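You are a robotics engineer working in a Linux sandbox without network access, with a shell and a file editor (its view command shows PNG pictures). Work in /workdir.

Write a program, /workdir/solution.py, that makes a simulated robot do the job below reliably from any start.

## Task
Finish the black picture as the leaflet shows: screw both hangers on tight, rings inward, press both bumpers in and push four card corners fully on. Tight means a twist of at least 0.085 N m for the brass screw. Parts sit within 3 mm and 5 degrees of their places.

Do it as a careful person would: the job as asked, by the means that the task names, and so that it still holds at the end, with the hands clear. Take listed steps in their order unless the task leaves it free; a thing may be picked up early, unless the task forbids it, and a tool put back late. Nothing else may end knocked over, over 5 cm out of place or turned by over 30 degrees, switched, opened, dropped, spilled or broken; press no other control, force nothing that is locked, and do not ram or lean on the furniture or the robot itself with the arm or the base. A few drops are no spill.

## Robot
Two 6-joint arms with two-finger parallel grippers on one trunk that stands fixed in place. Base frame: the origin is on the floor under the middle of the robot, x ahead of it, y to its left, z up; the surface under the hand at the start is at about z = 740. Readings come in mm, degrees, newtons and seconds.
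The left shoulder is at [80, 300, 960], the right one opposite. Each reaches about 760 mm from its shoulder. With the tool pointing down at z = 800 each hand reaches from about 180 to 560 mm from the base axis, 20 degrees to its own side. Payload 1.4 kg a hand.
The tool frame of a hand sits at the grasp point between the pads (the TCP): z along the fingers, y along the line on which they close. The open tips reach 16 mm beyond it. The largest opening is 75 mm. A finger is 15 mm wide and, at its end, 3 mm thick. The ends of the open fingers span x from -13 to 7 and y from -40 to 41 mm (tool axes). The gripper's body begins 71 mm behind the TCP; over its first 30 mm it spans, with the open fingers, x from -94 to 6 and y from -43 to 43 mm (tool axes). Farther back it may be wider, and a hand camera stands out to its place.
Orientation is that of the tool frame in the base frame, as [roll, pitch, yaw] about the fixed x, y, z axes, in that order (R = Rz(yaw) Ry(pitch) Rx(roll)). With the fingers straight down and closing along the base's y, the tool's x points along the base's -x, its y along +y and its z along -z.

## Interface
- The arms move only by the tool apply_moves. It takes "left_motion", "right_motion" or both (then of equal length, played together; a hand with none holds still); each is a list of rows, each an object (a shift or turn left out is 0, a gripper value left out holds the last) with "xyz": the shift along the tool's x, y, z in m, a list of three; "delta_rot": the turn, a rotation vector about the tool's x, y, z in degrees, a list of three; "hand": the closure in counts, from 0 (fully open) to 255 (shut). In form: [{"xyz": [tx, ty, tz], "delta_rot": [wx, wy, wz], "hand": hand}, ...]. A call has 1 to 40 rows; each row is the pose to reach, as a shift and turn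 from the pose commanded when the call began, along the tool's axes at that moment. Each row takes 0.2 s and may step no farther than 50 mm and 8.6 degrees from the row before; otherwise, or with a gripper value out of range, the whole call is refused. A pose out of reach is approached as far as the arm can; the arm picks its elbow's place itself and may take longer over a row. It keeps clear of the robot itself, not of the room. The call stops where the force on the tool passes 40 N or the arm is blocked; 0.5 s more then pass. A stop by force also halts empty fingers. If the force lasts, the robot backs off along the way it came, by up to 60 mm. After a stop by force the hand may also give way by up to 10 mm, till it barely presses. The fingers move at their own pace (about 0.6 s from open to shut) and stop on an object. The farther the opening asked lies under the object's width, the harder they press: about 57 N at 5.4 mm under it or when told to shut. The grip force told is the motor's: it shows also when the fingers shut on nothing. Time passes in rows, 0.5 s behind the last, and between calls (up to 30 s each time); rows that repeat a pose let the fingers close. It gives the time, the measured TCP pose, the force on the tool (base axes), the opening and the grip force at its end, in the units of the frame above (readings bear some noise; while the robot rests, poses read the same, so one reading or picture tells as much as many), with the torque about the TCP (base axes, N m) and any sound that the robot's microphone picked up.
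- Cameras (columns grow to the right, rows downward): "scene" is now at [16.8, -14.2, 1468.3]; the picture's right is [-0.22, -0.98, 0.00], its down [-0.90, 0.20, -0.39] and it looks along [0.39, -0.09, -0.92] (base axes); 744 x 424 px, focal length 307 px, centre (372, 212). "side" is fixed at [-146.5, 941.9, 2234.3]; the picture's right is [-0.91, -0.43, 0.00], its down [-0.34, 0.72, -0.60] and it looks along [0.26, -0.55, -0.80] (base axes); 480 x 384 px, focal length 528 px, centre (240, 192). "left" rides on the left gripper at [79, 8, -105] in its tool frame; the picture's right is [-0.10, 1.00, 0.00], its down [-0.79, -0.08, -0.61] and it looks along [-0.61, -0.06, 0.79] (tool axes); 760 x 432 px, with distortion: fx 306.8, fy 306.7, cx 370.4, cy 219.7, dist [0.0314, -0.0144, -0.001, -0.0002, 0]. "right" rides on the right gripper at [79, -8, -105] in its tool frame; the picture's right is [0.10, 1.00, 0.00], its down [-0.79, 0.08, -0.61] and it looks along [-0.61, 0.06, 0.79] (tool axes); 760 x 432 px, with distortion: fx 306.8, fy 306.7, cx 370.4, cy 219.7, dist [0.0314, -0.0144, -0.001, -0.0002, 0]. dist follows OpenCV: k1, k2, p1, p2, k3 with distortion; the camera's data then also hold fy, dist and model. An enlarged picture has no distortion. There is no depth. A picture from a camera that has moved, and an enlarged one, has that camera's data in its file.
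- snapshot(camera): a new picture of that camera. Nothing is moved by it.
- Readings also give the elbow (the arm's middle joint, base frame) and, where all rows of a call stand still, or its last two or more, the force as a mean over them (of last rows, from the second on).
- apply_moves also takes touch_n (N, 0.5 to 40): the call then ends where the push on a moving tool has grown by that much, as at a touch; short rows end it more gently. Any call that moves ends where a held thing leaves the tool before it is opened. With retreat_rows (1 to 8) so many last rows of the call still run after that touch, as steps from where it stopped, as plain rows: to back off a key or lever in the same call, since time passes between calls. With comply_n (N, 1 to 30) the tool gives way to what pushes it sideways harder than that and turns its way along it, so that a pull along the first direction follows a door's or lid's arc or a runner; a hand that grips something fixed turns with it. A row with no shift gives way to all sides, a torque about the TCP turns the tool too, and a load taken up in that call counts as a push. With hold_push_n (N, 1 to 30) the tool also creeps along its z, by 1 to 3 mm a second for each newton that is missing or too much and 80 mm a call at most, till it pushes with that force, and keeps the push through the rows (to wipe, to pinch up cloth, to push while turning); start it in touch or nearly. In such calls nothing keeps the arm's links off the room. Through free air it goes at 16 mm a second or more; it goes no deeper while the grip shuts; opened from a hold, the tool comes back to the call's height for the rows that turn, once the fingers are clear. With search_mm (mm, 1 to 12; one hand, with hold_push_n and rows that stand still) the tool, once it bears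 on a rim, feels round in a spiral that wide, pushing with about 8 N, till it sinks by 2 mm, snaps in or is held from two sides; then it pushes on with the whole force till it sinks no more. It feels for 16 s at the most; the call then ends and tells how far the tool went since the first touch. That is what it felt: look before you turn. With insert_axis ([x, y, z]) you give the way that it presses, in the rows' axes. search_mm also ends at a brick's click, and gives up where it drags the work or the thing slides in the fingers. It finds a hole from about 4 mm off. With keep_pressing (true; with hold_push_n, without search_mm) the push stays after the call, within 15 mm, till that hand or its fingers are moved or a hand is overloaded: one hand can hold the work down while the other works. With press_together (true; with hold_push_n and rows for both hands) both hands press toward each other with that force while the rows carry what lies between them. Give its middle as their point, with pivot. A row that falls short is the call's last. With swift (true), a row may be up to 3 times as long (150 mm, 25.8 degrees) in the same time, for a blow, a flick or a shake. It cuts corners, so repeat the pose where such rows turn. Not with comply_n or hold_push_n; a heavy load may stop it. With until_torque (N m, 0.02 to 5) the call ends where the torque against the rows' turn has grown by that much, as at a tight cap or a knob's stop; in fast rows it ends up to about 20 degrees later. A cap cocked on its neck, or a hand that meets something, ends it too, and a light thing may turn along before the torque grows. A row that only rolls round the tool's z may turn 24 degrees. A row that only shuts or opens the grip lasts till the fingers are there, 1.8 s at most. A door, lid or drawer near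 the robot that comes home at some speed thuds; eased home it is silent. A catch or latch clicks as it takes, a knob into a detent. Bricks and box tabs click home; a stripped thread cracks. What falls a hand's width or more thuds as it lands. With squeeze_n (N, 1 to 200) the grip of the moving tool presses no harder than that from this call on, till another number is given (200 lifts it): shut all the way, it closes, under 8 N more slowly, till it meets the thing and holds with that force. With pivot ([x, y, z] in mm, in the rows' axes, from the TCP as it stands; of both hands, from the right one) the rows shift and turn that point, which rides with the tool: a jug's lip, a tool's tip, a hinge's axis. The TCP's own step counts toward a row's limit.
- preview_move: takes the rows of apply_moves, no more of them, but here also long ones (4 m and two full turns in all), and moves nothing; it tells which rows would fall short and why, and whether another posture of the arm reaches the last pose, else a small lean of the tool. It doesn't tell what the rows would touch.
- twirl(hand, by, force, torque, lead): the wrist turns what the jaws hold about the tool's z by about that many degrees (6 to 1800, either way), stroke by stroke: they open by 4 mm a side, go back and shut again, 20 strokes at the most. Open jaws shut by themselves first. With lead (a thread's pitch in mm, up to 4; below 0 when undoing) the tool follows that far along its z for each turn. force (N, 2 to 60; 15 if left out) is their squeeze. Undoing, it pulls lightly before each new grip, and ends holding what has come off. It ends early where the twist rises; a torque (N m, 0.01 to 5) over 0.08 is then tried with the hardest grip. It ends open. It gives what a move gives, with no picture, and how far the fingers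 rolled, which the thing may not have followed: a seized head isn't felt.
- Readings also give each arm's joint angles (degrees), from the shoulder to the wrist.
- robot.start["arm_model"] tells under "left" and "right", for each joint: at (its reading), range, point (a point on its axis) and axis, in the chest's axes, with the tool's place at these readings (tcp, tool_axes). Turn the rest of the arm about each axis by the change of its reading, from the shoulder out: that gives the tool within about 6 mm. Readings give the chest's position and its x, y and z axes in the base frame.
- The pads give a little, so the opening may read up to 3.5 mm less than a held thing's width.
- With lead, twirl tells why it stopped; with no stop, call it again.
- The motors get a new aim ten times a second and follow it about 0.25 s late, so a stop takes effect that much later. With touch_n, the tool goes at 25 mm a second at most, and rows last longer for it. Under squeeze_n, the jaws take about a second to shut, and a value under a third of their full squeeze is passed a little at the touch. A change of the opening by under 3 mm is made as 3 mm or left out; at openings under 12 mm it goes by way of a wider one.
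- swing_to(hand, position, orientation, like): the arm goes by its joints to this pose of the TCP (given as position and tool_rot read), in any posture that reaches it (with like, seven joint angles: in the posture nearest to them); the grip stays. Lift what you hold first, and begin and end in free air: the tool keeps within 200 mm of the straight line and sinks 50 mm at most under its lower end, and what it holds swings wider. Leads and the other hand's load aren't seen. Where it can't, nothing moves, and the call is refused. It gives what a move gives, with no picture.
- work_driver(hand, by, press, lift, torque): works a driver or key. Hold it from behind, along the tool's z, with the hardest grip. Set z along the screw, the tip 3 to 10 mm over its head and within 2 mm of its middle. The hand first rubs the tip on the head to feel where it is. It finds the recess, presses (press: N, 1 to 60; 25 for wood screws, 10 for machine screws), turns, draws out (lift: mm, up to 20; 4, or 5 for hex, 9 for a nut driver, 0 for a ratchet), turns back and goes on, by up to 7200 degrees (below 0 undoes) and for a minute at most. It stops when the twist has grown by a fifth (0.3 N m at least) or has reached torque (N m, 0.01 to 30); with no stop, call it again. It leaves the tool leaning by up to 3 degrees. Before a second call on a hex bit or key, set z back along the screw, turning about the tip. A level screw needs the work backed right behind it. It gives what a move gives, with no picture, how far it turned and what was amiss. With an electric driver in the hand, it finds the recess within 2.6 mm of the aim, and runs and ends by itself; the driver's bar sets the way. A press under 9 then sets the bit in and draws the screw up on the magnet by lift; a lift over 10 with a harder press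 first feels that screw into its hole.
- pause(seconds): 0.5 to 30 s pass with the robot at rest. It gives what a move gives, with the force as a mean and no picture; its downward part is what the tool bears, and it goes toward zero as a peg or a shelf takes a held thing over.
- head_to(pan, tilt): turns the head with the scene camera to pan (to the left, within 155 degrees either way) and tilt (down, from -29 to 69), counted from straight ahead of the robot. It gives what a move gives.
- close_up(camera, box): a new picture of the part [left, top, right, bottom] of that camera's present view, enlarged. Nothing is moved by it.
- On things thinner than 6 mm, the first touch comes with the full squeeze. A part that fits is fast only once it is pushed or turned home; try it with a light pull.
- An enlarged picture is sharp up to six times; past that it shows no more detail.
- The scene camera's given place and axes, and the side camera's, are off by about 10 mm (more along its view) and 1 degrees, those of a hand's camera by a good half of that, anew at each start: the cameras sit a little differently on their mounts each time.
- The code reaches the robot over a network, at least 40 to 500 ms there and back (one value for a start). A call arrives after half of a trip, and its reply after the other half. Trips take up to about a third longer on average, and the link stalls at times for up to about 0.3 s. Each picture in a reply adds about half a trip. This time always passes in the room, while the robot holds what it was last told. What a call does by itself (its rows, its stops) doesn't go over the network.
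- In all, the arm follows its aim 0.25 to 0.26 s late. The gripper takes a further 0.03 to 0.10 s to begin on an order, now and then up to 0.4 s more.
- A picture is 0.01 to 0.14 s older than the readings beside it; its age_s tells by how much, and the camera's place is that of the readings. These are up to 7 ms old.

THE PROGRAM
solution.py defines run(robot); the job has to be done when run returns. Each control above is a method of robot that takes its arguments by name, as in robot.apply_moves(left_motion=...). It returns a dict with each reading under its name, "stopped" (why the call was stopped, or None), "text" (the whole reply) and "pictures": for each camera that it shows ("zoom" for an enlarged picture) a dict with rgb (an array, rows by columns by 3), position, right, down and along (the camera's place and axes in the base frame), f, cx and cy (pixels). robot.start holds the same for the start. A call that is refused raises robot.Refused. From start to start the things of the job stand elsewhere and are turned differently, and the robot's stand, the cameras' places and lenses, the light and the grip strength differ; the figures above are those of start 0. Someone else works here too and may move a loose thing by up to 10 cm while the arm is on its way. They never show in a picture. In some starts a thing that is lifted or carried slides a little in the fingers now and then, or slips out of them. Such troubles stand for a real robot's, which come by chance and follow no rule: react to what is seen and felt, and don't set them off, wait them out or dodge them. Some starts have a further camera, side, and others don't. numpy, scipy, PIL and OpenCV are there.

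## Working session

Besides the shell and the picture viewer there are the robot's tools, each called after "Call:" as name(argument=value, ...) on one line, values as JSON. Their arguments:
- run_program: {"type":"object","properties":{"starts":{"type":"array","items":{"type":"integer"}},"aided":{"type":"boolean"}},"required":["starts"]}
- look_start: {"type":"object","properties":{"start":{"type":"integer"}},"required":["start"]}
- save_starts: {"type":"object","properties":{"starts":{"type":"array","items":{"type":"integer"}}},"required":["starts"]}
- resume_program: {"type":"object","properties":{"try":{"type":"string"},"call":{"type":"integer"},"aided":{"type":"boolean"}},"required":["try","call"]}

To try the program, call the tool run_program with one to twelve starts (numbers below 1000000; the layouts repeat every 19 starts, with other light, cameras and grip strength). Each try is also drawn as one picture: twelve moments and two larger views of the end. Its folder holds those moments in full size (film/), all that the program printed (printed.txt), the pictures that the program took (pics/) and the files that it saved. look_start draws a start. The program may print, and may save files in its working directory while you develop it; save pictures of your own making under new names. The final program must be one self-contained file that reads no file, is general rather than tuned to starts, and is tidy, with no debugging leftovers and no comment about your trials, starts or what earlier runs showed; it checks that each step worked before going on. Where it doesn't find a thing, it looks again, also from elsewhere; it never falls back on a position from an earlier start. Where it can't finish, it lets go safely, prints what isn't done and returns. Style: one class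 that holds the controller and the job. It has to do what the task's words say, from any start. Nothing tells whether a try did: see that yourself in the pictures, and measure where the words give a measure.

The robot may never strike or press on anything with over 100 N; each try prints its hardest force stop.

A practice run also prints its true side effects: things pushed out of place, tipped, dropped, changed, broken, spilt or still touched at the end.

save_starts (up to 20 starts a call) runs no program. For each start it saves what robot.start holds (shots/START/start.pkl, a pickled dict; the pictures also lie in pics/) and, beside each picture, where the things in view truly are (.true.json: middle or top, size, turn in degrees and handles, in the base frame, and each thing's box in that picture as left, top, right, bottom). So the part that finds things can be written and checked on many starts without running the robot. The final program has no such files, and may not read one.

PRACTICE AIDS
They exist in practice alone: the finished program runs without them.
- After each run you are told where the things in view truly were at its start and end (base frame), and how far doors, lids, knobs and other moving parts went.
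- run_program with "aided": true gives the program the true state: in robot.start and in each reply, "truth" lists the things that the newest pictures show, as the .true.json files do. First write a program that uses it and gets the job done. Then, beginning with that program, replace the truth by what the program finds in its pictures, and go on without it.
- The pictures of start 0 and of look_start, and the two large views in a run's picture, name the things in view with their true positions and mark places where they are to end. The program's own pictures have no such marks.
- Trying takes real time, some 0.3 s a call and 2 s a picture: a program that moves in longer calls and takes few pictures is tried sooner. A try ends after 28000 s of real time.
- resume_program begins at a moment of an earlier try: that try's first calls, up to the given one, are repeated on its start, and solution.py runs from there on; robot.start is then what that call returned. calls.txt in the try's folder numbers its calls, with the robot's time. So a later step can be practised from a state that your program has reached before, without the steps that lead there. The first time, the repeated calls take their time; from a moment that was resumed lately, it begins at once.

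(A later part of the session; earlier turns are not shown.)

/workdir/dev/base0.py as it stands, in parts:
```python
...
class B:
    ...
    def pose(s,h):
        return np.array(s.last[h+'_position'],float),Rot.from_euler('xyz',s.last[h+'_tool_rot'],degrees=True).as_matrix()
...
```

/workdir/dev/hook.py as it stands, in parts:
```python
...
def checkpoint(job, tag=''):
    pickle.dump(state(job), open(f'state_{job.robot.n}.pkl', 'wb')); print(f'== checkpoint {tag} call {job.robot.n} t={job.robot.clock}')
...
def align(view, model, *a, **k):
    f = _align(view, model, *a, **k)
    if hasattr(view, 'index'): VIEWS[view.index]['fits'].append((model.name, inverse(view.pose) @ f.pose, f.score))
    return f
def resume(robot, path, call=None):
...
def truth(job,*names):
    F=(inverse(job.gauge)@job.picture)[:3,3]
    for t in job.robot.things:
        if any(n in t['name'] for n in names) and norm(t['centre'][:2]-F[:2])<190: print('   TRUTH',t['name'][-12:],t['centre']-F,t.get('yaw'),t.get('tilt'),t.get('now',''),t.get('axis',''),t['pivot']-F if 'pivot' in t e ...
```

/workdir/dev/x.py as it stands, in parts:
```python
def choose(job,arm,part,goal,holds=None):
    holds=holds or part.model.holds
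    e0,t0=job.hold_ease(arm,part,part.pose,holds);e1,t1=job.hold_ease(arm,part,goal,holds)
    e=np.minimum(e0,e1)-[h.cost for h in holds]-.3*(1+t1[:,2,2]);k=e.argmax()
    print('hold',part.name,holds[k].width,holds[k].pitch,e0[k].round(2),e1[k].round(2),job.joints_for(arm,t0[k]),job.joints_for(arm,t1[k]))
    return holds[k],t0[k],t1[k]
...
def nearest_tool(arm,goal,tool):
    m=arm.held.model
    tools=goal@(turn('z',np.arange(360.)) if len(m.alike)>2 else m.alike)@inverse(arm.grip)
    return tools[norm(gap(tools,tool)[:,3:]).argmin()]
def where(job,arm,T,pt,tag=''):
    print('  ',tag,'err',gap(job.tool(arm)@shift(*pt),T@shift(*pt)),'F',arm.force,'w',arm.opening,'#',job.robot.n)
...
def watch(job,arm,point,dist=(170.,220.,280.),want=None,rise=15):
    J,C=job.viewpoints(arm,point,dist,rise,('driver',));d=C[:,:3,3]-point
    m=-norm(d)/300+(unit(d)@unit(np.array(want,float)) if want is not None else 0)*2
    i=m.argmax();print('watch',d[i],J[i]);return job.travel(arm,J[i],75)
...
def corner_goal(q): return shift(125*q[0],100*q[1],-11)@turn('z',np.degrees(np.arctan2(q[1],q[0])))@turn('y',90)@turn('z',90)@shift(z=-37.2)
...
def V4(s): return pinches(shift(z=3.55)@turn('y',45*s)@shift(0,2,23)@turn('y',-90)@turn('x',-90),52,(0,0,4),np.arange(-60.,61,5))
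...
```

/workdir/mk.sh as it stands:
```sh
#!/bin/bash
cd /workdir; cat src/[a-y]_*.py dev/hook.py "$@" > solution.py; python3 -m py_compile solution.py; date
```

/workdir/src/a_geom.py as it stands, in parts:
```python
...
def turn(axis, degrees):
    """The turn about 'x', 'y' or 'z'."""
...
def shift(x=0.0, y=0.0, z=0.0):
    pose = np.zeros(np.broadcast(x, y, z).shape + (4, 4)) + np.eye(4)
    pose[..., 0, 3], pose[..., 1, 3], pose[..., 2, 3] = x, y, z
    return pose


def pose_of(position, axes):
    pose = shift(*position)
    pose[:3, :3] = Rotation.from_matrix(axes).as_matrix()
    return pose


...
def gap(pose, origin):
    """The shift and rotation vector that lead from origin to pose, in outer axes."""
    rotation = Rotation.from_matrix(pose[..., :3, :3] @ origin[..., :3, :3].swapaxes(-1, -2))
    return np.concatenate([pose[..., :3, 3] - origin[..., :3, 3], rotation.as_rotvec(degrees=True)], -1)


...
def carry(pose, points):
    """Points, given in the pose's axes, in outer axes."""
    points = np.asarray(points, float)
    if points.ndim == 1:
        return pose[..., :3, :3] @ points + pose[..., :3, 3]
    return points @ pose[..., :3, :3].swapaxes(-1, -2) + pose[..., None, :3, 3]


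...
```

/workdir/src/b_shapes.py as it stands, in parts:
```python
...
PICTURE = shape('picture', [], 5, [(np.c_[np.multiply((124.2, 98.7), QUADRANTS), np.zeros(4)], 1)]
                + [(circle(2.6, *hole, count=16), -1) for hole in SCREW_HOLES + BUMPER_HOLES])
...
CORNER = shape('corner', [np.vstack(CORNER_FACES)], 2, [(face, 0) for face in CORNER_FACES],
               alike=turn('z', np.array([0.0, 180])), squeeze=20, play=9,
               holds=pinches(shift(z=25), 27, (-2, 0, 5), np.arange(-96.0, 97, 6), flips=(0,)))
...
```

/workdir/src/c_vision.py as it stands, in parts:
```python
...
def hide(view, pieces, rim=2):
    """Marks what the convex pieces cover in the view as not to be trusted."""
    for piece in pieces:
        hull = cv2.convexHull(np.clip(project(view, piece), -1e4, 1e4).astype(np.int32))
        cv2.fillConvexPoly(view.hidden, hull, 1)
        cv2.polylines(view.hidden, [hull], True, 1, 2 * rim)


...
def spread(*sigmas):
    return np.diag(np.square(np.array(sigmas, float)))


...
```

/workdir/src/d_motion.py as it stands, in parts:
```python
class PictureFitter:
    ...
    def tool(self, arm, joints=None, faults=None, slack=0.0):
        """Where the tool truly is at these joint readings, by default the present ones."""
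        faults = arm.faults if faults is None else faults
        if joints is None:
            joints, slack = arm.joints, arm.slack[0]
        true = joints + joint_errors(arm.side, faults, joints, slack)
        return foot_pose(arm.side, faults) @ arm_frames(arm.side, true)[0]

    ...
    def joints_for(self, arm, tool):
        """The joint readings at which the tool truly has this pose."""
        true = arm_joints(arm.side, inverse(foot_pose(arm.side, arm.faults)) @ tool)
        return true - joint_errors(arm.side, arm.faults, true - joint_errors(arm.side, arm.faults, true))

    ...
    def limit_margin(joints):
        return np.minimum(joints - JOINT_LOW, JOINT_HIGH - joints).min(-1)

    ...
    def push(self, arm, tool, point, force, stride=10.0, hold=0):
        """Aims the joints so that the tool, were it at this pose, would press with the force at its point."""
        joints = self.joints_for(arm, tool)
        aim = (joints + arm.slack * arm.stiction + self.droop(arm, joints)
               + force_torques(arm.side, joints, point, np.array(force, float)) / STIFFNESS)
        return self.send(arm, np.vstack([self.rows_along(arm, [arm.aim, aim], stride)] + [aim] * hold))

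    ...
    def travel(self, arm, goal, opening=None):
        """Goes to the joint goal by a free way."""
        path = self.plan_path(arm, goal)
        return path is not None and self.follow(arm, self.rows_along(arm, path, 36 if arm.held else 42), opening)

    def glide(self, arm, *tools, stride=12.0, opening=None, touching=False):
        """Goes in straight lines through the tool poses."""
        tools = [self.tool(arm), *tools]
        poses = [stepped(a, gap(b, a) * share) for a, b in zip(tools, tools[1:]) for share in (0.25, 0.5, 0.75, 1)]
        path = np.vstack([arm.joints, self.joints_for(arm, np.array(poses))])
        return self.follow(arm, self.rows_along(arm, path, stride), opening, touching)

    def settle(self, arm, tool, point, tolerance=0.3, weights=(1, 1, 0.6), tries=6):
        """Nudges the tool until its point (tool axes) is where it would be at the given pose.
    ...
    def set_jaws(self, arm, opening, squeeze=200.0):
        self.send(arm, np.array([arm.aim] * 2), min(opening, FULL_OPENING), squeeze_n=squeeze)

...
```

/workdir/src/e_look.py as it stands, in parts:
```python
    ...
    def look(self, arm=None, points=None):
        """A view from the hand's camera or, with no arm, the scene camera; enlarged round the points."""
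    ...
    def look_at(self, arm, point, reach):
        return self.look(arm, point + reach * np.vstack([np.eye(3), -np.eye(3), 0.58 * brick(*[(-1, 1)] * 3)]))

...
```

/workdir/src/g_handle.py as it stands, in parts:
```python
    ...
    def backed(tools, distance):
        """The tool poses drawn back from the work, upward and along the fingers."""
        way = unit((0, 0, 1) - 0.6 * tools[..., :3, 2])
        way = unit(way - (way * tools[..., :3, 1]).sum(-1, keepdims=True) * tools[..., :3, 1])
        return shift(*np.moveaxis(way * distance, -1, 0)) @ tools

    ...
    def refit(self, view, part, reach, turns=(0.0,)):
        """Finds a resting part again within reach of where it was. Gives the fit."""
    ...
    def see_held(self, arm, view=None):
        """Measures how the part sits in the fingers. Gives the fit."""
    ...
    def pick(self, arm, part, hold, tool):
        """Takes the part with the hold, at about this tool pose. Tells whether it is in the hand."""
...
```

Call:
resume_program(try="024_start0", call=75, aided=true)

```text
start 0: the program ran to its end; ended at 147 s after 25 calls; force stops 0; side effects: hang corner1 broken; picture: runs/025_start0/film.png
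truly, at the start (base frame, mm): corner protector middle [275.0, 308.0, 754.0], turned 175.0 degrees; corner protector middle [267.0, 208.0, 754.0], turned 175.0 degrees; corner protector middle [382.0, 199.0, 754.0], turned 175.0 degrees; corner protector middle [391.0, 298.0, 754.0], turned 175.0 degrees; strap hanger middle [227.0, -336.0, 762.0], turned 23.0 degrees; strap hanger middle [274.0, -434.0, 762.0], turned 14.0 degrees; brass screw middle [311.0, -306.0, 759.0], turned 37.0 degrees; wall bumper middle [441.0, -325.0, 759.0], turned -62.0 degrees; brass screw middle [408.0, -333.0, 759.0], turned 83.0 degrees; wall bumper middle [249.0, -518.0, 748.0], turned -101.0 degrees; electric cross screwdriver middle [430.0, -410.0, 910.0], turned -90.0 degrees; way bar (green end pushed in: it drives in; red: o middle [425.0, -410.0, 859.0], slid to 5.0 (shut -5.0, open 5.0); black picture frame middle [350.0, -66.0, 813.0], turned -90.0 degrees; corner board middle [329.0, 253.0, 745.0], turned -95.0 degrees; electric cross screwdriver shaft middle [430.0, -411.0, 806.0], turned to -0.0 degrees (shut 0.0, open 360.0); picture cradle middle [350.0, -66.0, 777.0], turned -90.0 degrees
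truly, at the end (base frame, mm): corner protector middle [275.0, 308.0, 754.0], turned 175.0 degrees; corner protector middle [465.0, -198.0, 763.0], turned 32.0 degrees; corner protector middle [382.0, 199.0, 754.0], turned 175.0 degrees; corner protector middle [391.0, 298.0, 754.0], turned 175.0 degrees; strap hanger middle [227.0, -336.0, 762.0], turned 23.0 degrees; wall bumper middle [441.0, -325.0, 759.0], turned -62.0 degrees; brass screw middle [408.0, -333.0, 759.0], turned 83.0 degrees; black picture frame middle [350.0, -66.0, 813.0], turned -90.0 degrees; hanger leaflet middle [669.0, -67.0, 873.0], turned -100.0 degrees; picture cradle middle [350.0, -66.0, 777.0], turned -90.0 degrees; tool block middle [430.0, -411.0, 786.0], turned -90.0 degrees; hanger board middle [345.0, -381.0, 748.0], turned -90.0 degrees; corner board middle [329.0, 253.0, 745.0], turned -95.0 degrees
truly, parts that move: way bar (green end pushed in: it drives in; red: o slides from -5 (shut) to 5 (open) mm: 5 at the start, 5 to 5 on the way, 5 at the end; electric cross screwdriver shaft turns from 0 (shut) to 360 (open) degrees: -0 at the start, -0 to -0 on the way, -0 at the end
```

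```bash
cd /workdir; cat runs/025_start0/out.txt; python3 show.py '025*' 4 0.55 1:15 && echo ok
```

```text
   >> #77 heard: crack
[ 0.29 -0.01  0.13  0.13  0.46  0.65] 0.49330205378197095 [ 0.33  0.13 57.3 ]
[-0.  0.  1.]
[ 1.52 -0.12  1.08 -0.01 -0.13 -0.01] 0.9870177477589093 0.11057692307692307
watch [ 74.39 204.4  101.43] [-33.62  45.56  65.98  36.5  -46.26 -78.64]
0.46203709312039765
   TRUTH er protector [ 127. -105.  -10.] 90.0 8   
   TRUTH icture frame [  0.   0. -11.] -90.0 0   
   (4, 2.5, 6) err [ 0.19 -3.    1.06 -0.46 -0.04 -0.22] F [ 1.9  0.2 -0.7] w 43.2 # 89
   TRUTH er protector [ 122. -104.   -8.] 90.0 8   
   TRUTH icture frame [  0.   0. -11.] -90.0 0   
   >> #91 right hand out of reach, approached as far as the arm can: row 2 (row 2: the arm would meet the other arm; short by 5.0 mm and 0.0 degrees)
   (5, -1.5, 6) err [-0.27 -3.64  3.49 -0.56  0.06 -0.19] F [ 1.7  0.5 -0.3] w 43.2 # 91
   TRUTH er protector [ 121. -104.  -10.] 90.0 8   
   TRUTH icture frame [  0.   0. -11.] -90.0 0   
   >> #93 right hand out of reach, approached as far as the arm can: row 2 (row 2: the arm would meet the other arm; short by 5.0 mm and 2.0 degrees)
   (11, -1, 2) err [ 3.96 -8.55  2.79 -3.42 -2.63 -0.07] F [ 0.3 -1.5 -0.1] w 43.2 # 93
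   TRUTH er protector [ 121. -104.  -10.] 90.0 8   
   TRUTH icture frame [  0.   0. -11.] -90.0 0   
   >> #95 right hand out of reach, approached as far as the arm can: row 2 (row 2: the arm would meet the other arm; short by 5.0 mm and 1.0 degrees)
   (23, 0, 0) err [ 12.62 -17.43   1.89  -4.86  -4.03  -0.06] F [ 0.  -0.7  0.1] w 43.2 # 95
   TRUTH er protector [ 121. -104.  -10.] 90.0 8   
   TRUTH icture frame [  0.   0. -11.] -90.0 0   
   TRUTH er protector [ 115. -132.  -61.] 32.0 90   
   TRUTH icture frame [  0.   0. -11.] -90.0 0   
   TRUTH er protector [ 115. -132.  -61.] 32.0 90   
   TRUTH icture frame [  0.   0. -11.] -90.0 0   
== checkpoint  call 100 t=146.3
wall 53.05730414390564 cpu 0.899611999 views 10
ok
```

```bash
cd /workdir && cat > dev/e20.py <<'E'
def experiment(robot):
    job=resume(robot,'024_start0/state_60.pkl');arm,left=job.arms;part=[p for p in job.parts if p.name=='corner 0'][0]
    H=V4(1)+V4(-1);G=shift(10,-10)@corner_goal((1,-1));CORNER.squeeze=9
    hold,t0,t1=choose(job,arm,part,job.picture@G,H)
    assert job.pick(arm,part,hold,t0)
    t1=nearest_tool(arm,job.picture@G@shift(z=35),t1)
    assert job.travel(arm,job.joints_for(arm,shift(z=40)@t1));job.T=t1
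    g=arm.grip;f=job.see_held(arm);print(gap(arm.grip,g),f.score,(job.tool(arm)@arm.grip)[:3,1]*57.3);truth(job,'protector')
    G=corner_goal((1,-1))
    v=job.look(arm);hide(v,[carry(job.tool(arm)@arm.grip,CORNER.points)]);f=align(v,PICTURE,job.picture,spread(1.5,1.5,1.5,.4,.4,.4),(6,3,2));print(gap(f.pose@G,job.picture@G),f.score,f.seen)
    W=job.picture@G;A=carry(W,(0,0,37))
    watch(job,left,A,(330.,380.),want=(.2,1,0),rise=22)
    def at(d,h,t): return W@shift(0,11.5+h,37.2-d)@turn('x',-t)@shift(y=-11.5)
    T=lambda *a: nearest_tool(arm,at(*a),job.T)
    pt=arm.grip[:3,3]
    job.glide(arm,T(-5,15,6),T(-5,3,6));print(job.settle(arm,T(-3,2.5,6),pt,.6,(1,1,1),8));job.look_at(left,A,30);job.look(arm);truth(job,'protector','frame')
    checkpoint(job)
    for a in ((4,2.5,6),(5,-1.5,6),(11,-1,2),(23,0,0)):
        job.glide(arm,T(*a),stride=3,touching=True);where(job,arm,T(*a),pt,a);job.look_at(left,A,30);truth(job,'protector','frame')
    job.look(arm)
    job.set_jaws(arm,60);arm.held=None;part.pose=at(23,0,0);truth(job,'protector','frame')
    job.glide(arm,job.backed(job.tool(arm),45));job.look_at(left,A,30);job.look(arm);truth(job,'protector','frame')
    checkpoint(job)
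E
./mk.sh dev/x.py dev/e20.py
```

```text
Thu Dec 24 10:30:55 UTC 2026
```

Call:
resume_program(try="024_start0", call=60, aided=true)

```text
start 0: the program ran to its end; ended at 147 s after 39 calls; force stops 0; side effects: none; picture: runs/026_start0/film.png
truly, at the start (base frame, mm): corner protector middle [275.0, 308.0, 754.0], turned 175.0 degrees; corner protector middle [267.0, 208.0, 754.0], turned 175.0 degrees; corner protector middle [382.0, 199.0, 754.0], turned 175.0 degrees; corner protector middle [391.0, 298.0, 754.0], turned 175.0 degrees; strap hanger middle [227.0, -336.0, 762.0], turned 23.0 degrees; strap hanger middle [274.0, -434.0, 762.0], turned 14.0 degrees; brass screw middle [311.0, -306.0, 759.0], turned 37.0 degrees; wall bumper middle [441.0, -325.0, 759.0], turned -62.0 degrees; brass screw middle [408.0, -333.0, 759.0], turned 83.0 degrees; wall bumper middle [249.0, -518.0, 748.0], turned -101.0 degrees; electric cross screwdriver middle [430.0, -410.0, 910.0], turned -90.0 degrees; way bar (green end pushed in: it drives in; red: o middle [425.0, -410.0, 859.0], slid to 5.0 (shut -5.0, open 5.0); black picture frame middle [350.0, -66.0, 813.0], turned -90.0 degrees; corner board middle [329.0, 253.0, 745.0], turned -95.0 degrees; electric cross screwdriver shaft middle [430.0, -411.0, 806.0], turned to -0.0 degrees (shut 0.0, open 360.0); picture cradle middle [350.0, -66.0, 777.0], turned -90.0 degrees
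truly, at the end (base frame, mm): corner protector middle [275.0, 308.0, 754.0], turned 175.0 degrees; corner protector middle [463.0, -157.0, 813.0], turned 90.0 degrees; corner protector middle [382.0, 199.0, 754.0], turned 175.0 degrees; corner protector middle [391.0, 298.0, 754.0], turned 175.0 degrees; strap hanger middle [227.0, -336.0, 762.0], turned 23.0 degrees; wall bumper middle [441.0, -325.0, 759.0], turned -62.0 degrees; wall bumper middle [249.0, -518.0, 748.0], turned -101.0 degrees; black picture frame middle [350.0, -66.0, 813.0], turned -90.0 degrees; picture cradle middle [350.0, -66.0, 777.0], turned -90.0 degrees; hanger leaflet middle [669.0, -67.0, 873.0], turned -100.0 degrees; tool block middle [430.0, -411.0, 786.0], turned -90.0 degrees; hanger board middle [345.0, -381.0, 748.0], turned -90.0 degrees; corner board middle [329.0, 253.0, 745.0], turned -95.0 degrees
truly, parts that move: way bar (green end pushed in: it drives in; red: o slides from -5 (shut) to 5 (open) mm: 5 at the start, 5 to 5 on the way, 5 at the end; electric cross screwdriver shaft turns from 0 (shut) to 360 (open) degrees: -0 at the start, -0 to -0 on the way, -0 at the end
```

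```bash
cd /workdir; cat runs/026_start0/out.txt; python3 show.py '026*' 4 0.55 3:15 && echo ok
```

```text
hold corner 0 52 -10.0 -0.03 0.67 [ 42.41  25.56 104.35  55.15   8.29 112.93] [ 18.97  46.95  74.81  49.53  -4.19 -20.84]
   refit [-3.2   0.89  1.56 -0.11 -0.01  0.5 ] [-3.37  0.93  1.17 -0.07 -0.01  0.49] [0.75 0.2  1.72 0.43 0.47 0.51] 0.85 1.0
   refit [ 0.19 -0.36  0.32 -0.11 -0.05 -0.03] [-0.06 -0.23 -0.06 -0.05 -0.   -0.01] [0.47 0.16 0.75 0.34 0.37 0.37] 0.81 0.98
   refit [-0.06 -0.09  0.63 -0.13 -0.01  0.01] [-0.02 -0.08  0.56 -0.04 -0.01  0.  ] [0.44 0.14 0.6  0.29 0.32 0.31] 0.81 0.97
   settled 0.66 2
   width 51.0 11.7 [ 0.25  0.    1.15 -0.28 -0.8  -0.09]
   held [ 0.67  0.01  1.01  0.19 -0.49  0.7 ] [ 0.56  0.04  1.24  0.17 -0.5   0.69] 0.93 0.75 51.0
[ 0.57  0.15  0.17 -0.48 -2.37 -0.63] 0.8716307892783757 [-2.25 -0.28 57.26]
   TRUTH er protector [ 131. -111.   30.] 91.0 1   
[ 1.66  0.04  1.09  0.01 -0.13 -0.03] 0.9566016061679605 0.12380952380952381
watch [102.29 281.04 139.46] [-24.12  44.3   58.6   55.17 -49.61 -91.93]
0.5682431745814713
   TRUTH er protector [ 128. -105.   -8.] 90.0 5   
   TRUTH icture frame [  0.   0. -11.] -90.0 0   
== checkpoint  call 86 t=133.9
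   (4, 2.5, 6) err [ 2.13 -1.66  1.38 -0.3  -0.15 -0.09] F [ 0.9 -0.2 -0.5] w 51.0 # 87
   TRUTH er protector [ 125. -103.   -7.] 90.0 5   
   TRUTH icture frame [  0.   0. -11.] -90.0 0   
   (5, -1.5, 6) err [ 0.64 -1.88  1.19 -0.2  -0.15 -0.06] F [ 2.2  0.6 -0.4] w 51.0 # 89
   TRUTH er protector [ 122. -102.  -11.] 90.0 5   
   TRUTH icture frame [  0.   0. -11.] -90.0 0   
   (11, -1, 2) err [ 1.47 -0.31  0.51  0.12  0.09 -0.18] F [-7.2 -1.2  0.4] w 51.0 # 91
   TRUTH er protector [118. -95. -11.] 90.0 2   
   TRUTH icture frame [  0.   0. -11.] -90.0 0   
   (23, 0, 0) err [ 3.72 -4.02  0.07 -0.48 -0.55 -0.1 ] F [-3.6 -2.1 -2.9] w 51.0 # 93
   TRUTH er protector [113. -91. -11.] 90.0 2   
   TRUTH icture frame [  0.   0. -11.] -90.0 0   
   TRUTH er protector [113. -91. -11.] 90.0 2   
   TRUTH icture frame [  0.   0. -11.] -90.0 0   
   TRUTH er protector [113. -91. -11.] 90.0 2   
   TRUTH icture frame [  0.   0. -11.] -90.0 0   
== checkpoint  call 99 t=146.5
wall 98.62665724754333 cpu 1.091956992 views 15
ok
```

View /tmp/m.png

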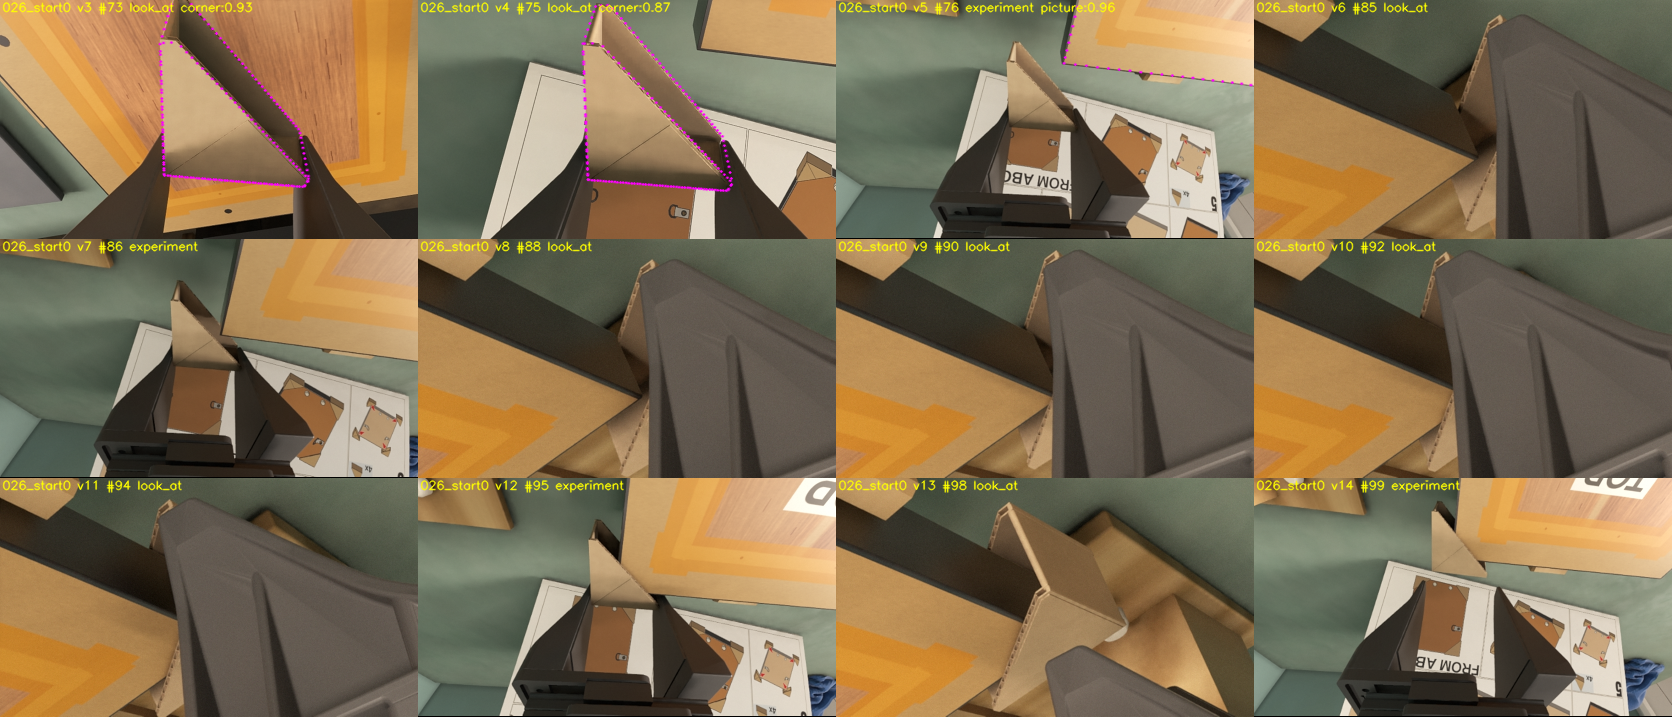

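```bash
cd /workdir && cat > dev/e21.py <<'E'
def experiment(robot):
    job=resume(robot,'026_start0/state_99.pkl');arm,left=job.arms;part=[p for p in job.parts if p.name=='corner 0'][0]
    W=job.picture@corner_goal((1,-1));A=carry(W,(0,0,30))
    f=job.refit(job.look_at(arm,carry(part.pose,(0,0,17)),55),part,10);print(gap(f.pose,W),f.score)
    job.set_jaws(arm,20)
    pt=np.array([6.3,0,2]);d=W[:3,2]
    def T(s): return pose_of(carry(W,(0,0,30.3+s)),np.c_[-d,np.cross((0,0,-1),-d),(0,0,-1)])@turn('y',10)@shift(*-pt)
    print(T(0)[:3,2],job.joints_for(arm,T(26)),job.joints_for(arm,T(0)))
    if job.limit_margin(job.joints_for(arm,T(26)))<2: return
    job.glide(arm,shift(z=45)@T(28),T(28));job.look_at(left,A,40)
    for s in (14,9,4,0):
        job.glide(arm,T(s),stride=3,touching=True);where(job,arm,T(0),pt,s);truth(job,'protector','frame')
    job.look_at(left,A,40)
    for F in (2,4,6,9,12,16):
        job.push(arm,T(0),pt,-d*F);where(job,arm,T(0),pt,F);job.look_at(left,A,40);truth(job,'protector','frame','cradle')
        if 'heard' in job.reply['text']: break
    job.push(arm,T(5),pt,-d*0);truth(job,'protector','frame')
    job.glide(arm,T(10),shift(z=45)@T(10));job.look_at(left,A,40);truth(job,'protector','frame')
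    part.pose=W;f=job.refit(job.look_at(arm,carry(part.pose,(0,0,17)),55),part,10);print(gap(f.pose,W),f.score)
    checkpoint(job)
E
./mk.sh dev/x.py dev/e21.py
```

```text
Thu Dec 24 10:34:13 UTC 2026
```

Call:
resume_program(try="026_start0", call=99, aided=true)

```text
start 0: the program ran to its end; ended at 178 s after 26 calls; force stops 0; side effects: hang cradle was pushed out of place; picture: runs/027_start0/film.png
truly, at the start (base frame, mm): corner protector middle [275.0, 308.0, 754.0], turned 175.0 degrees; corner protector middle [267.0, 208.0, 754.0], turned 175.0 degrees; corner protector middle [382.0, 199.0, 754.0], turned 175.0 degrees; corner protector middle [391.0, 298.0, 754.0], turned 175.0 degrees; strap hanger middle [227.0, -336.0, 762.0], turned 23.0 degrees; strap hanger middle [274.0, -434.0, 762.0], turned 14.0 degrees; brass screw middle [311.0, -306.0, 759.0], turned 37.0 degrees; wall bumper middle [441.0, -325.0, 759.0], turned -62.0 degrees; brass screw middle [408.0, -333.0, 759.0], turned 83.0 degrees; wall bumper middle [249.0, -518.0, 748.0], turned -101.0 degrees; electric cross screwdriver middle [430.0, -410.0, 910.0], turned -90.0 degrees; way bar (green end pushed in: it drives in; red: o middle [425.0, -410.0, 859.0], slid to 5.0 (shut -5.0, open 5.0); black picture frame middle [350.0, -66.0, 813.0], turned -90.0 degrees; corner board middle [329.0, 253.0, 745.0], turned -95.0 degrees; electric cross screwdriver shaft middle [430.0, -411.0, 806.0], turned to -0.0 degrees (shut 0.0, open 360.0); picture cradle middle [350.0, -66.0, 777.0], turned -90.0 degrees
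truly, at the end (base frame, mm): corner protector middle [275.0, 308.0, 754.0], turned 175.0 degrees; corner protector middle [408.0, -107.0, 813.0], turned 91.0 degrees; corner protector middle [382.0, 199.0, 754.0], turned 175.0 degrees; corner protector middle [391.0, 298.0, 754.0], turned 175.0 degrees; strap hanger middle [227.0, -336.0, 762.0], turned 23.0 degrees; brass screw middle [311.0, -306.0, 759.0], turned 37.0 degrees; wall bumper middle [441.0, -325.0, 759.0], turned -62.0 degrees; brass screw middle [408.0, -333.0, 759.0], turned 83.0 degrees; hanger leaflet middle [669.0, -67.0, 873.0], turned -100.0 degrees; black picture frame middle [307.0, -32.0, 813.0], turned -89.0 degrees; picture cradle middle [307.0, -32.0, 777.0], turned -89.0 degrees; way bar (green end pushed in: it drives in; red: o middle [425.0, -410.0, 859.0], slid to 5.0 (shut -5.0, open 5.0); electric cross screwdriver shaft middle [430.0, -411.0, 806.0], turned to -0.0 degrees (shut 0.0, open 360.0); electric cross screwdriver middle [430.0, -410.0, 910.0], turned -90.0 degrees; tool block middle [430.0, -411.0, 786.0], turned -90.0 degrees; hanger board middle [345.0, -381.0, 748.0], turned -90.0 degrees
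truly, parts that move: way bar (green end pushed in: it drives in; red: o slides from -5 (shut) to 5 (open) mm: 5 at the start, 5 to 5 on the way, 5 at the end; electric cross screwdriver shaft turns from 0 (shut) to 360 (open) degrees: -0 at the start, -0 to -0 on the way, -0 at the end
```

```bash
cd /workdir; cat runs/027_start0/out.txt; python3 show.py '027*' 4 0.55 0:15 && echo ok
```

```text
[ 14.35 -14.16   0.73   1.09   0.15  -0.62] 0.6966585237331863
[-0.12  0.12 -0.98] [  7.97  60.85  53.69  72.6    6.96 -54.54] [ 10.48  56.15  62.64  68.     7.23 -57.06]
   14 err [  9.47 -10.49  -0.38  -0.1    0.01   0.11] F [5.3 0.3 0.4] w 19.9 # 105
   TRUTH er protector [108. -85. -11.] 89.0 1   
   TRUTH icture frame [  0.   0. -11.] -90.0 0   
   9 err [ 5.87 -6.83 -1.11 -0.16  0.09  0.12] F [1.8 0.3 0. ] w 19.9 # 106
   TRUTH er protector [105. -82. -11.] 89.0 1   
   TRUTH icture frame [  0.   0. -11.] -90.0 0   
   4 err [ 2.54 -3.17 -0.93 -0.17 -0.03  0.11] F [2.2 0.  0.4] w 19.9 # 107
   TRUTH er protector [102. -78. -11.] 88.0 0   
   TRUTH icture frame [  0.   0. -11.] -90.0 0   
   0 err [ 1.72 -1.15 -1.46 -0.19 -0.44 -0.04] F [ 4.8  1.  -0.3] w 19.9 # 108
   TRUTH er protector [101. -77. -11.] 90.0 1   
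   TRUTH icture frame [  0.   0. -11.] -90.0 0   
   2 err [ 0.42  0.18 -0.94 -0.05 -0.44 -0.15] F [ 2.1 -0.5 -0.7] w 19.9 # 110
   TRUTH er protector [100. -76. -11.] 90.0 1   
   TRUTH icture frame [  0.   0. -11.] -90.0 0   
   TRUTH cture cradle [  0.   0. -47.] -90.0 0   
   4 err [-0.2   0.99 -0.64  0.09 -0.59 -0.08] F [ 6.5 -2.7  0.5] w 20.1 # 112
   TRUTH er protector [100. -75. -11.] 90.0 0   
   TRUTH icture frame [  0.   0. -11.] -90.0 0   
   TRUTH cture cradle [  0.   0. -47.] -90.0 0   
   6 err [-0.66  1.79 -0.83  0.11 -0.17 -0.03] F [ 0.1 -5.  -1.4] w 20.1 # 114
   TRUTH er protector [100. -75. -11.] 90.0 0   
   TRUTH icture frame [  0.   0. -11.] -90.0 0   
   TRUTH cture cradle [  0.   0. -47.] -90.0 0   
   9 err [-2.82  5.12 -0.29  0.49  0.16  0.07] F [ 7.  -4.  -0.4] w 20.4 # 116
   TRUTH er protector [ 99. -72. -11.] 90.0 0   
   TRUTH icture frame [ -3.   3. -11.] -90.0 0   
   TRUTH cture cradle [ -2.   2. -47.] -90.0 0   
   12 err [-19.09  21.12  -0.13   2.39   3.7    0.87] F [ 5.1 -3.1 -1.7] w 19.6 # 118
   TRUTH er protector [ 81. -56. -10.] 91.0 0   
   TRUTH icture frame [-21.  18. -11.] -89.0 0   
   TRUTH cture cradle [-21.  18. -47.] -89.0 0   
   16 err [-40.24  35.85   5.7    5.28   8.81   1.17] F [11.2 -2.3 -2.2] w 19.9 # 120
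   TRUTH er protector [ 58. -40.  -6.] 91.0 1   
   TRUTH icture frame [-44.  34.  -9.] -89.0 1   
   TRUTH cture cradle [-43.  34. -47.] -89.0 0   
   TRUTH er protector [ 58. -41. -11.] 91.0 0   
   TRUTH icture frame [-43.  34. -11.] -89.0 0   
   TRUTH er protector [ 58. -41. -11.] 91.0 0   
   TRUTH icture frame [-43.  34. -11.] -89.0 0   
[13.63  0.03  0.15 -0.03 -0.02  0.31] 0.03346475287311705
== checkpoint  call 125 t=177.1
wall 57.563899517059326 cpu 0.78733742 views 11
ok
```

```bash
cd /workdir && cat dev/e13.py dev/e14.py; cat runs/019_start0/out.txt | cut -c1-200 | tail -42
```

```text
def experiment(robot):
    job=resume(robot,'016_start0/state_130.pkl');arm,left=job.arms;P={p.name:p for p in job.parts}
    D=job.driver;D.name='driver';D.model=DRIVER;print(gap(inverse(job.gauge)@D.pose,np.eye(4)))
    hold=[h for h in DRIVER.holds if h.pitch==-70][0]
    e,t=job.hold_ease(arm,D,D.pose,[hold]);T=t[0];print(e,job.joints_for(arm,T))
    print(job.travel(arm,job.joints_for(arm,T@shift(z=-90)),75));doubt=spread(6,6,3,1,1,5)
    for z in (-45,0):
        v=job.look(arm);f=align(v,DRIVER,D.pose,spread(5,5,3,.7,.7,4),(10,6,3,2));p,doubt=merge(D.pose,doubt,f,v.pose[:3,3]);print(gap(f.pose,D.pose),gap(p,D.pose),f.score);D.pose=p
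        T=job.hold_ease(arm,D,D.pose,[hold])[1][0];job.glide(arm,T@shift(z=z))
    print(job.settle(arm,T,(0,0,0),.7,(1,1,1),10))
    job.set_jaws(arm,0,200);job.send(arm,np.array([arm.aim]*3));arm.held=D;arm.grip=inverse(job.tool(arm))@D.pose;print(arm.opening,job.reply['right_grasp_force']);tell(job,'driver','block')
    pt=arm.grip[:3,3];arm.weight=3.
    for z in (0,10,30,90):
        job.push(arm,shift(z=z)@T,pt,(0,0,0));where(job,arm,shift(z=z)@T,pt);tell(job,'shaft','block')
    del job.boxes['driver']
    G=P['screw 0'].pose@shift(z=16)
    H=Record(name='driver',model=Record(alike=ROUND,play=5));e,t=job.hold_ease(arm,H,G,[hold]);T=t[0];print(e)
    job.glide(arm,shift(z=130)@job.tool(arm)@shift(0,0,0),stride=25)
    job.glide(arm,shift(z=90)@T,shift(z=20)@T,stride=30);where(job,arm,shift(z=20)@T,pt)
    for want in ((-1,1,.5),(1,1,.5)):
        watch(job,left,G[:3,3]+(0,0,30),want=want,rise=0);job.look(left);job.look_at(left,G[:3,3]+(0,0,10),28);truth(job,'shaft','screw')
    job.look_at(None,G[:3,3],40)
    job.T=T;checkpoint(job)
def experiment(robot):
    job=resume(robot,'017_start0/state_154.pkl',147);arm,left=job.arms;P={p.name:p for p in job.parts};left.aim=left.joints
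    T=job.T;pt=arm.grip[:3,3];G=P['screw 0'].pose@shift(z=16)
    job.look();truth(job,'shaft','screw');where(job,arm,shift(z=20)@T,pt)
    job.set_box('driver',G,(-40,-40,0),(40,40,260))
    watch(job,left,G[:3,3],(280.,330.),want=(-.3,1,.4),rise=22);job.look(left);truth(job,'shaft','screw');where(job,arm,shift(z=20)@T,pt)
    scr=min(true_of(job,'brass'),key=lambda t:-t['centre'][1])['centre']
    def off(): return np.array(true_of(job,'shaft')[0]['pivot'])-scr-(0,0,8)
    T=shift(*-off())@job.tool(arm)
    job.glide(arm,shift(z=4)@T);print(job.settle(arm,shift(z=3)@T,pt,.5,(1,1,.3),10))
    job.look_at(left,G[:3,3],20);print(off());job.look_at(None,G[:3,3],20);job.T=T;checkpoint(job)
    for F in (2,5,8,12,16,16):
        z=min(-2,gap(job.tool(arm)@shift(*pt),T@shift(*pt))[2]) if F>12 else -2
        job.push(arm,shift(z=z)@T,pt,(0,0,-F),hold=3);where(job,arm,T,pt,F);job.look_at(left,G[:3,3],20);truth(job,'shaft','screw');print(job.reply['right_wrist_torque'],robot.clock)
    checkpoint(job)
   TRUTH driver shaft [36. 85. 85.] None None -0.1 [0.0, 0.0, 1.0] [36. 85. 36.]
    err [-1.45 -1.81  0.9  -0.58  0.14 -0.07] F [ 0.  -0.9 -2.9] w 41.7 # 151
0.4377568334721112
[-1.  1.  2.]
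== checkpoint  call 160 t=209.1
   2 err [-2.17 -2.04 -0.57 -0.19 -0.06  0.46] F [-1.5 -1.2 -1.3] w 41.7 # 161
   TRUTH brass screw [36. 84.  7.] 57.0 1   
   TRUTH  screwdriver [ 34.  82. 168.] -40.0 0   
   TRUTH driver shaft [34. 82. 64.] None None -0.1 [0.0, 0.0, 1.0] [34. 82. 15.]
[-0.01, 0.05, -0.03] 212.0
   5 err [-4.13 -0.85 -1.96 -0.23  0.19  0.53] F [-3.1 -3.2  0.4] w 41.7 # 163
   TRUTH brass screw [36. 84.  7.] 15.0 0   
   TRUTH  screwdriver [ 33.  83. 168.] -40.0 0   
   TRUTH driver shaft [33. 83. 64.] None None -47.9 [0.0, 0.0, 1.0] [33. 83. 15.]
[0.05, 0.06, 0.08] 215.0
   8 err [-1.8  -1.71 -4.53 -0.46 -0.03  0.19] F [0.4 0.7 2. ] w 41.7 # 165
   TRUTH brass screw [36. 84.  6.] -81.0 0   
   TRUTH  screwdriver [ 34.  84. 165.] -40.0 0   
   TRUTH driver shaft [35. 84. 62.] None None -153.6 [-0.01, 0.0, 1.0] [36. 84. 12.]
[0.35, -0.28, 0.0] 217.7
   12 err [-1.82 -2.85 -6.95 -0.79  0.21  0.4 ] F [1.5 2.7 5.6] w 41.7 # 167
   TRUTH brass screw [36. 84.  5.] -31.0 0   
   TRUTH  screwdriver [ 35.  84. 164.] -40.0 0   
   TRUTH driver shaft [35. 84. 60.] None None -465.9 [-0.01, 0.0, 1.0] [36. 84. 11.]
[0.43, -0.39, -0.01] 220.5
   >> #169 stops so far: 1
   >> #169 stopped in row 9 (right hand): the arm was blocked; the commanded pose is now the measured one
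   16 err [ 1.4   0.92 -7.05 -0.15 -0.42  0.34] F [-0.3 -1.4  0.5] w 41.9 # 169
   TRUTH brass screw [36. 84.  0.] 9.0 0   
   TRUTH  screwdriver [ 36.  86. 161.] -39.0 1   
   TRUTH driver shaft [37. 86. 58.] None None -1521.9 [-0.01, 0.0, 1.0] [38. 86.  8.]
[0.03, -0.06, 0.01] 223.9
   >> #171 heard: click
   >> #171 stops so far: 2
   >> #171 stopped in row 17 (right hand): the arm was blocked; the commanded pose is now the measured one
   16 err [ -1.88  -2.73 -12.88  -1.18  -0.36   1.86] F [ 0.6 -0.4 -2. ] w 41.7 # 171
   TRUTH brass screw [36. 84. -3.] 41.0 0   
   TRUTH  screwdriver [ 32.  85. 155.] -38.0 1   
   TRUTH driver shaft [35. 84. 52.] None None -2357.0 [-0.02, 0.01, 1.0] [36. 84.  2.]
[0.23, -0.21, 0.07] 228.9
== checkpoint  call 172 t=228.9
wall 77.38483810424805 cpu 0.802597907 views 10
```

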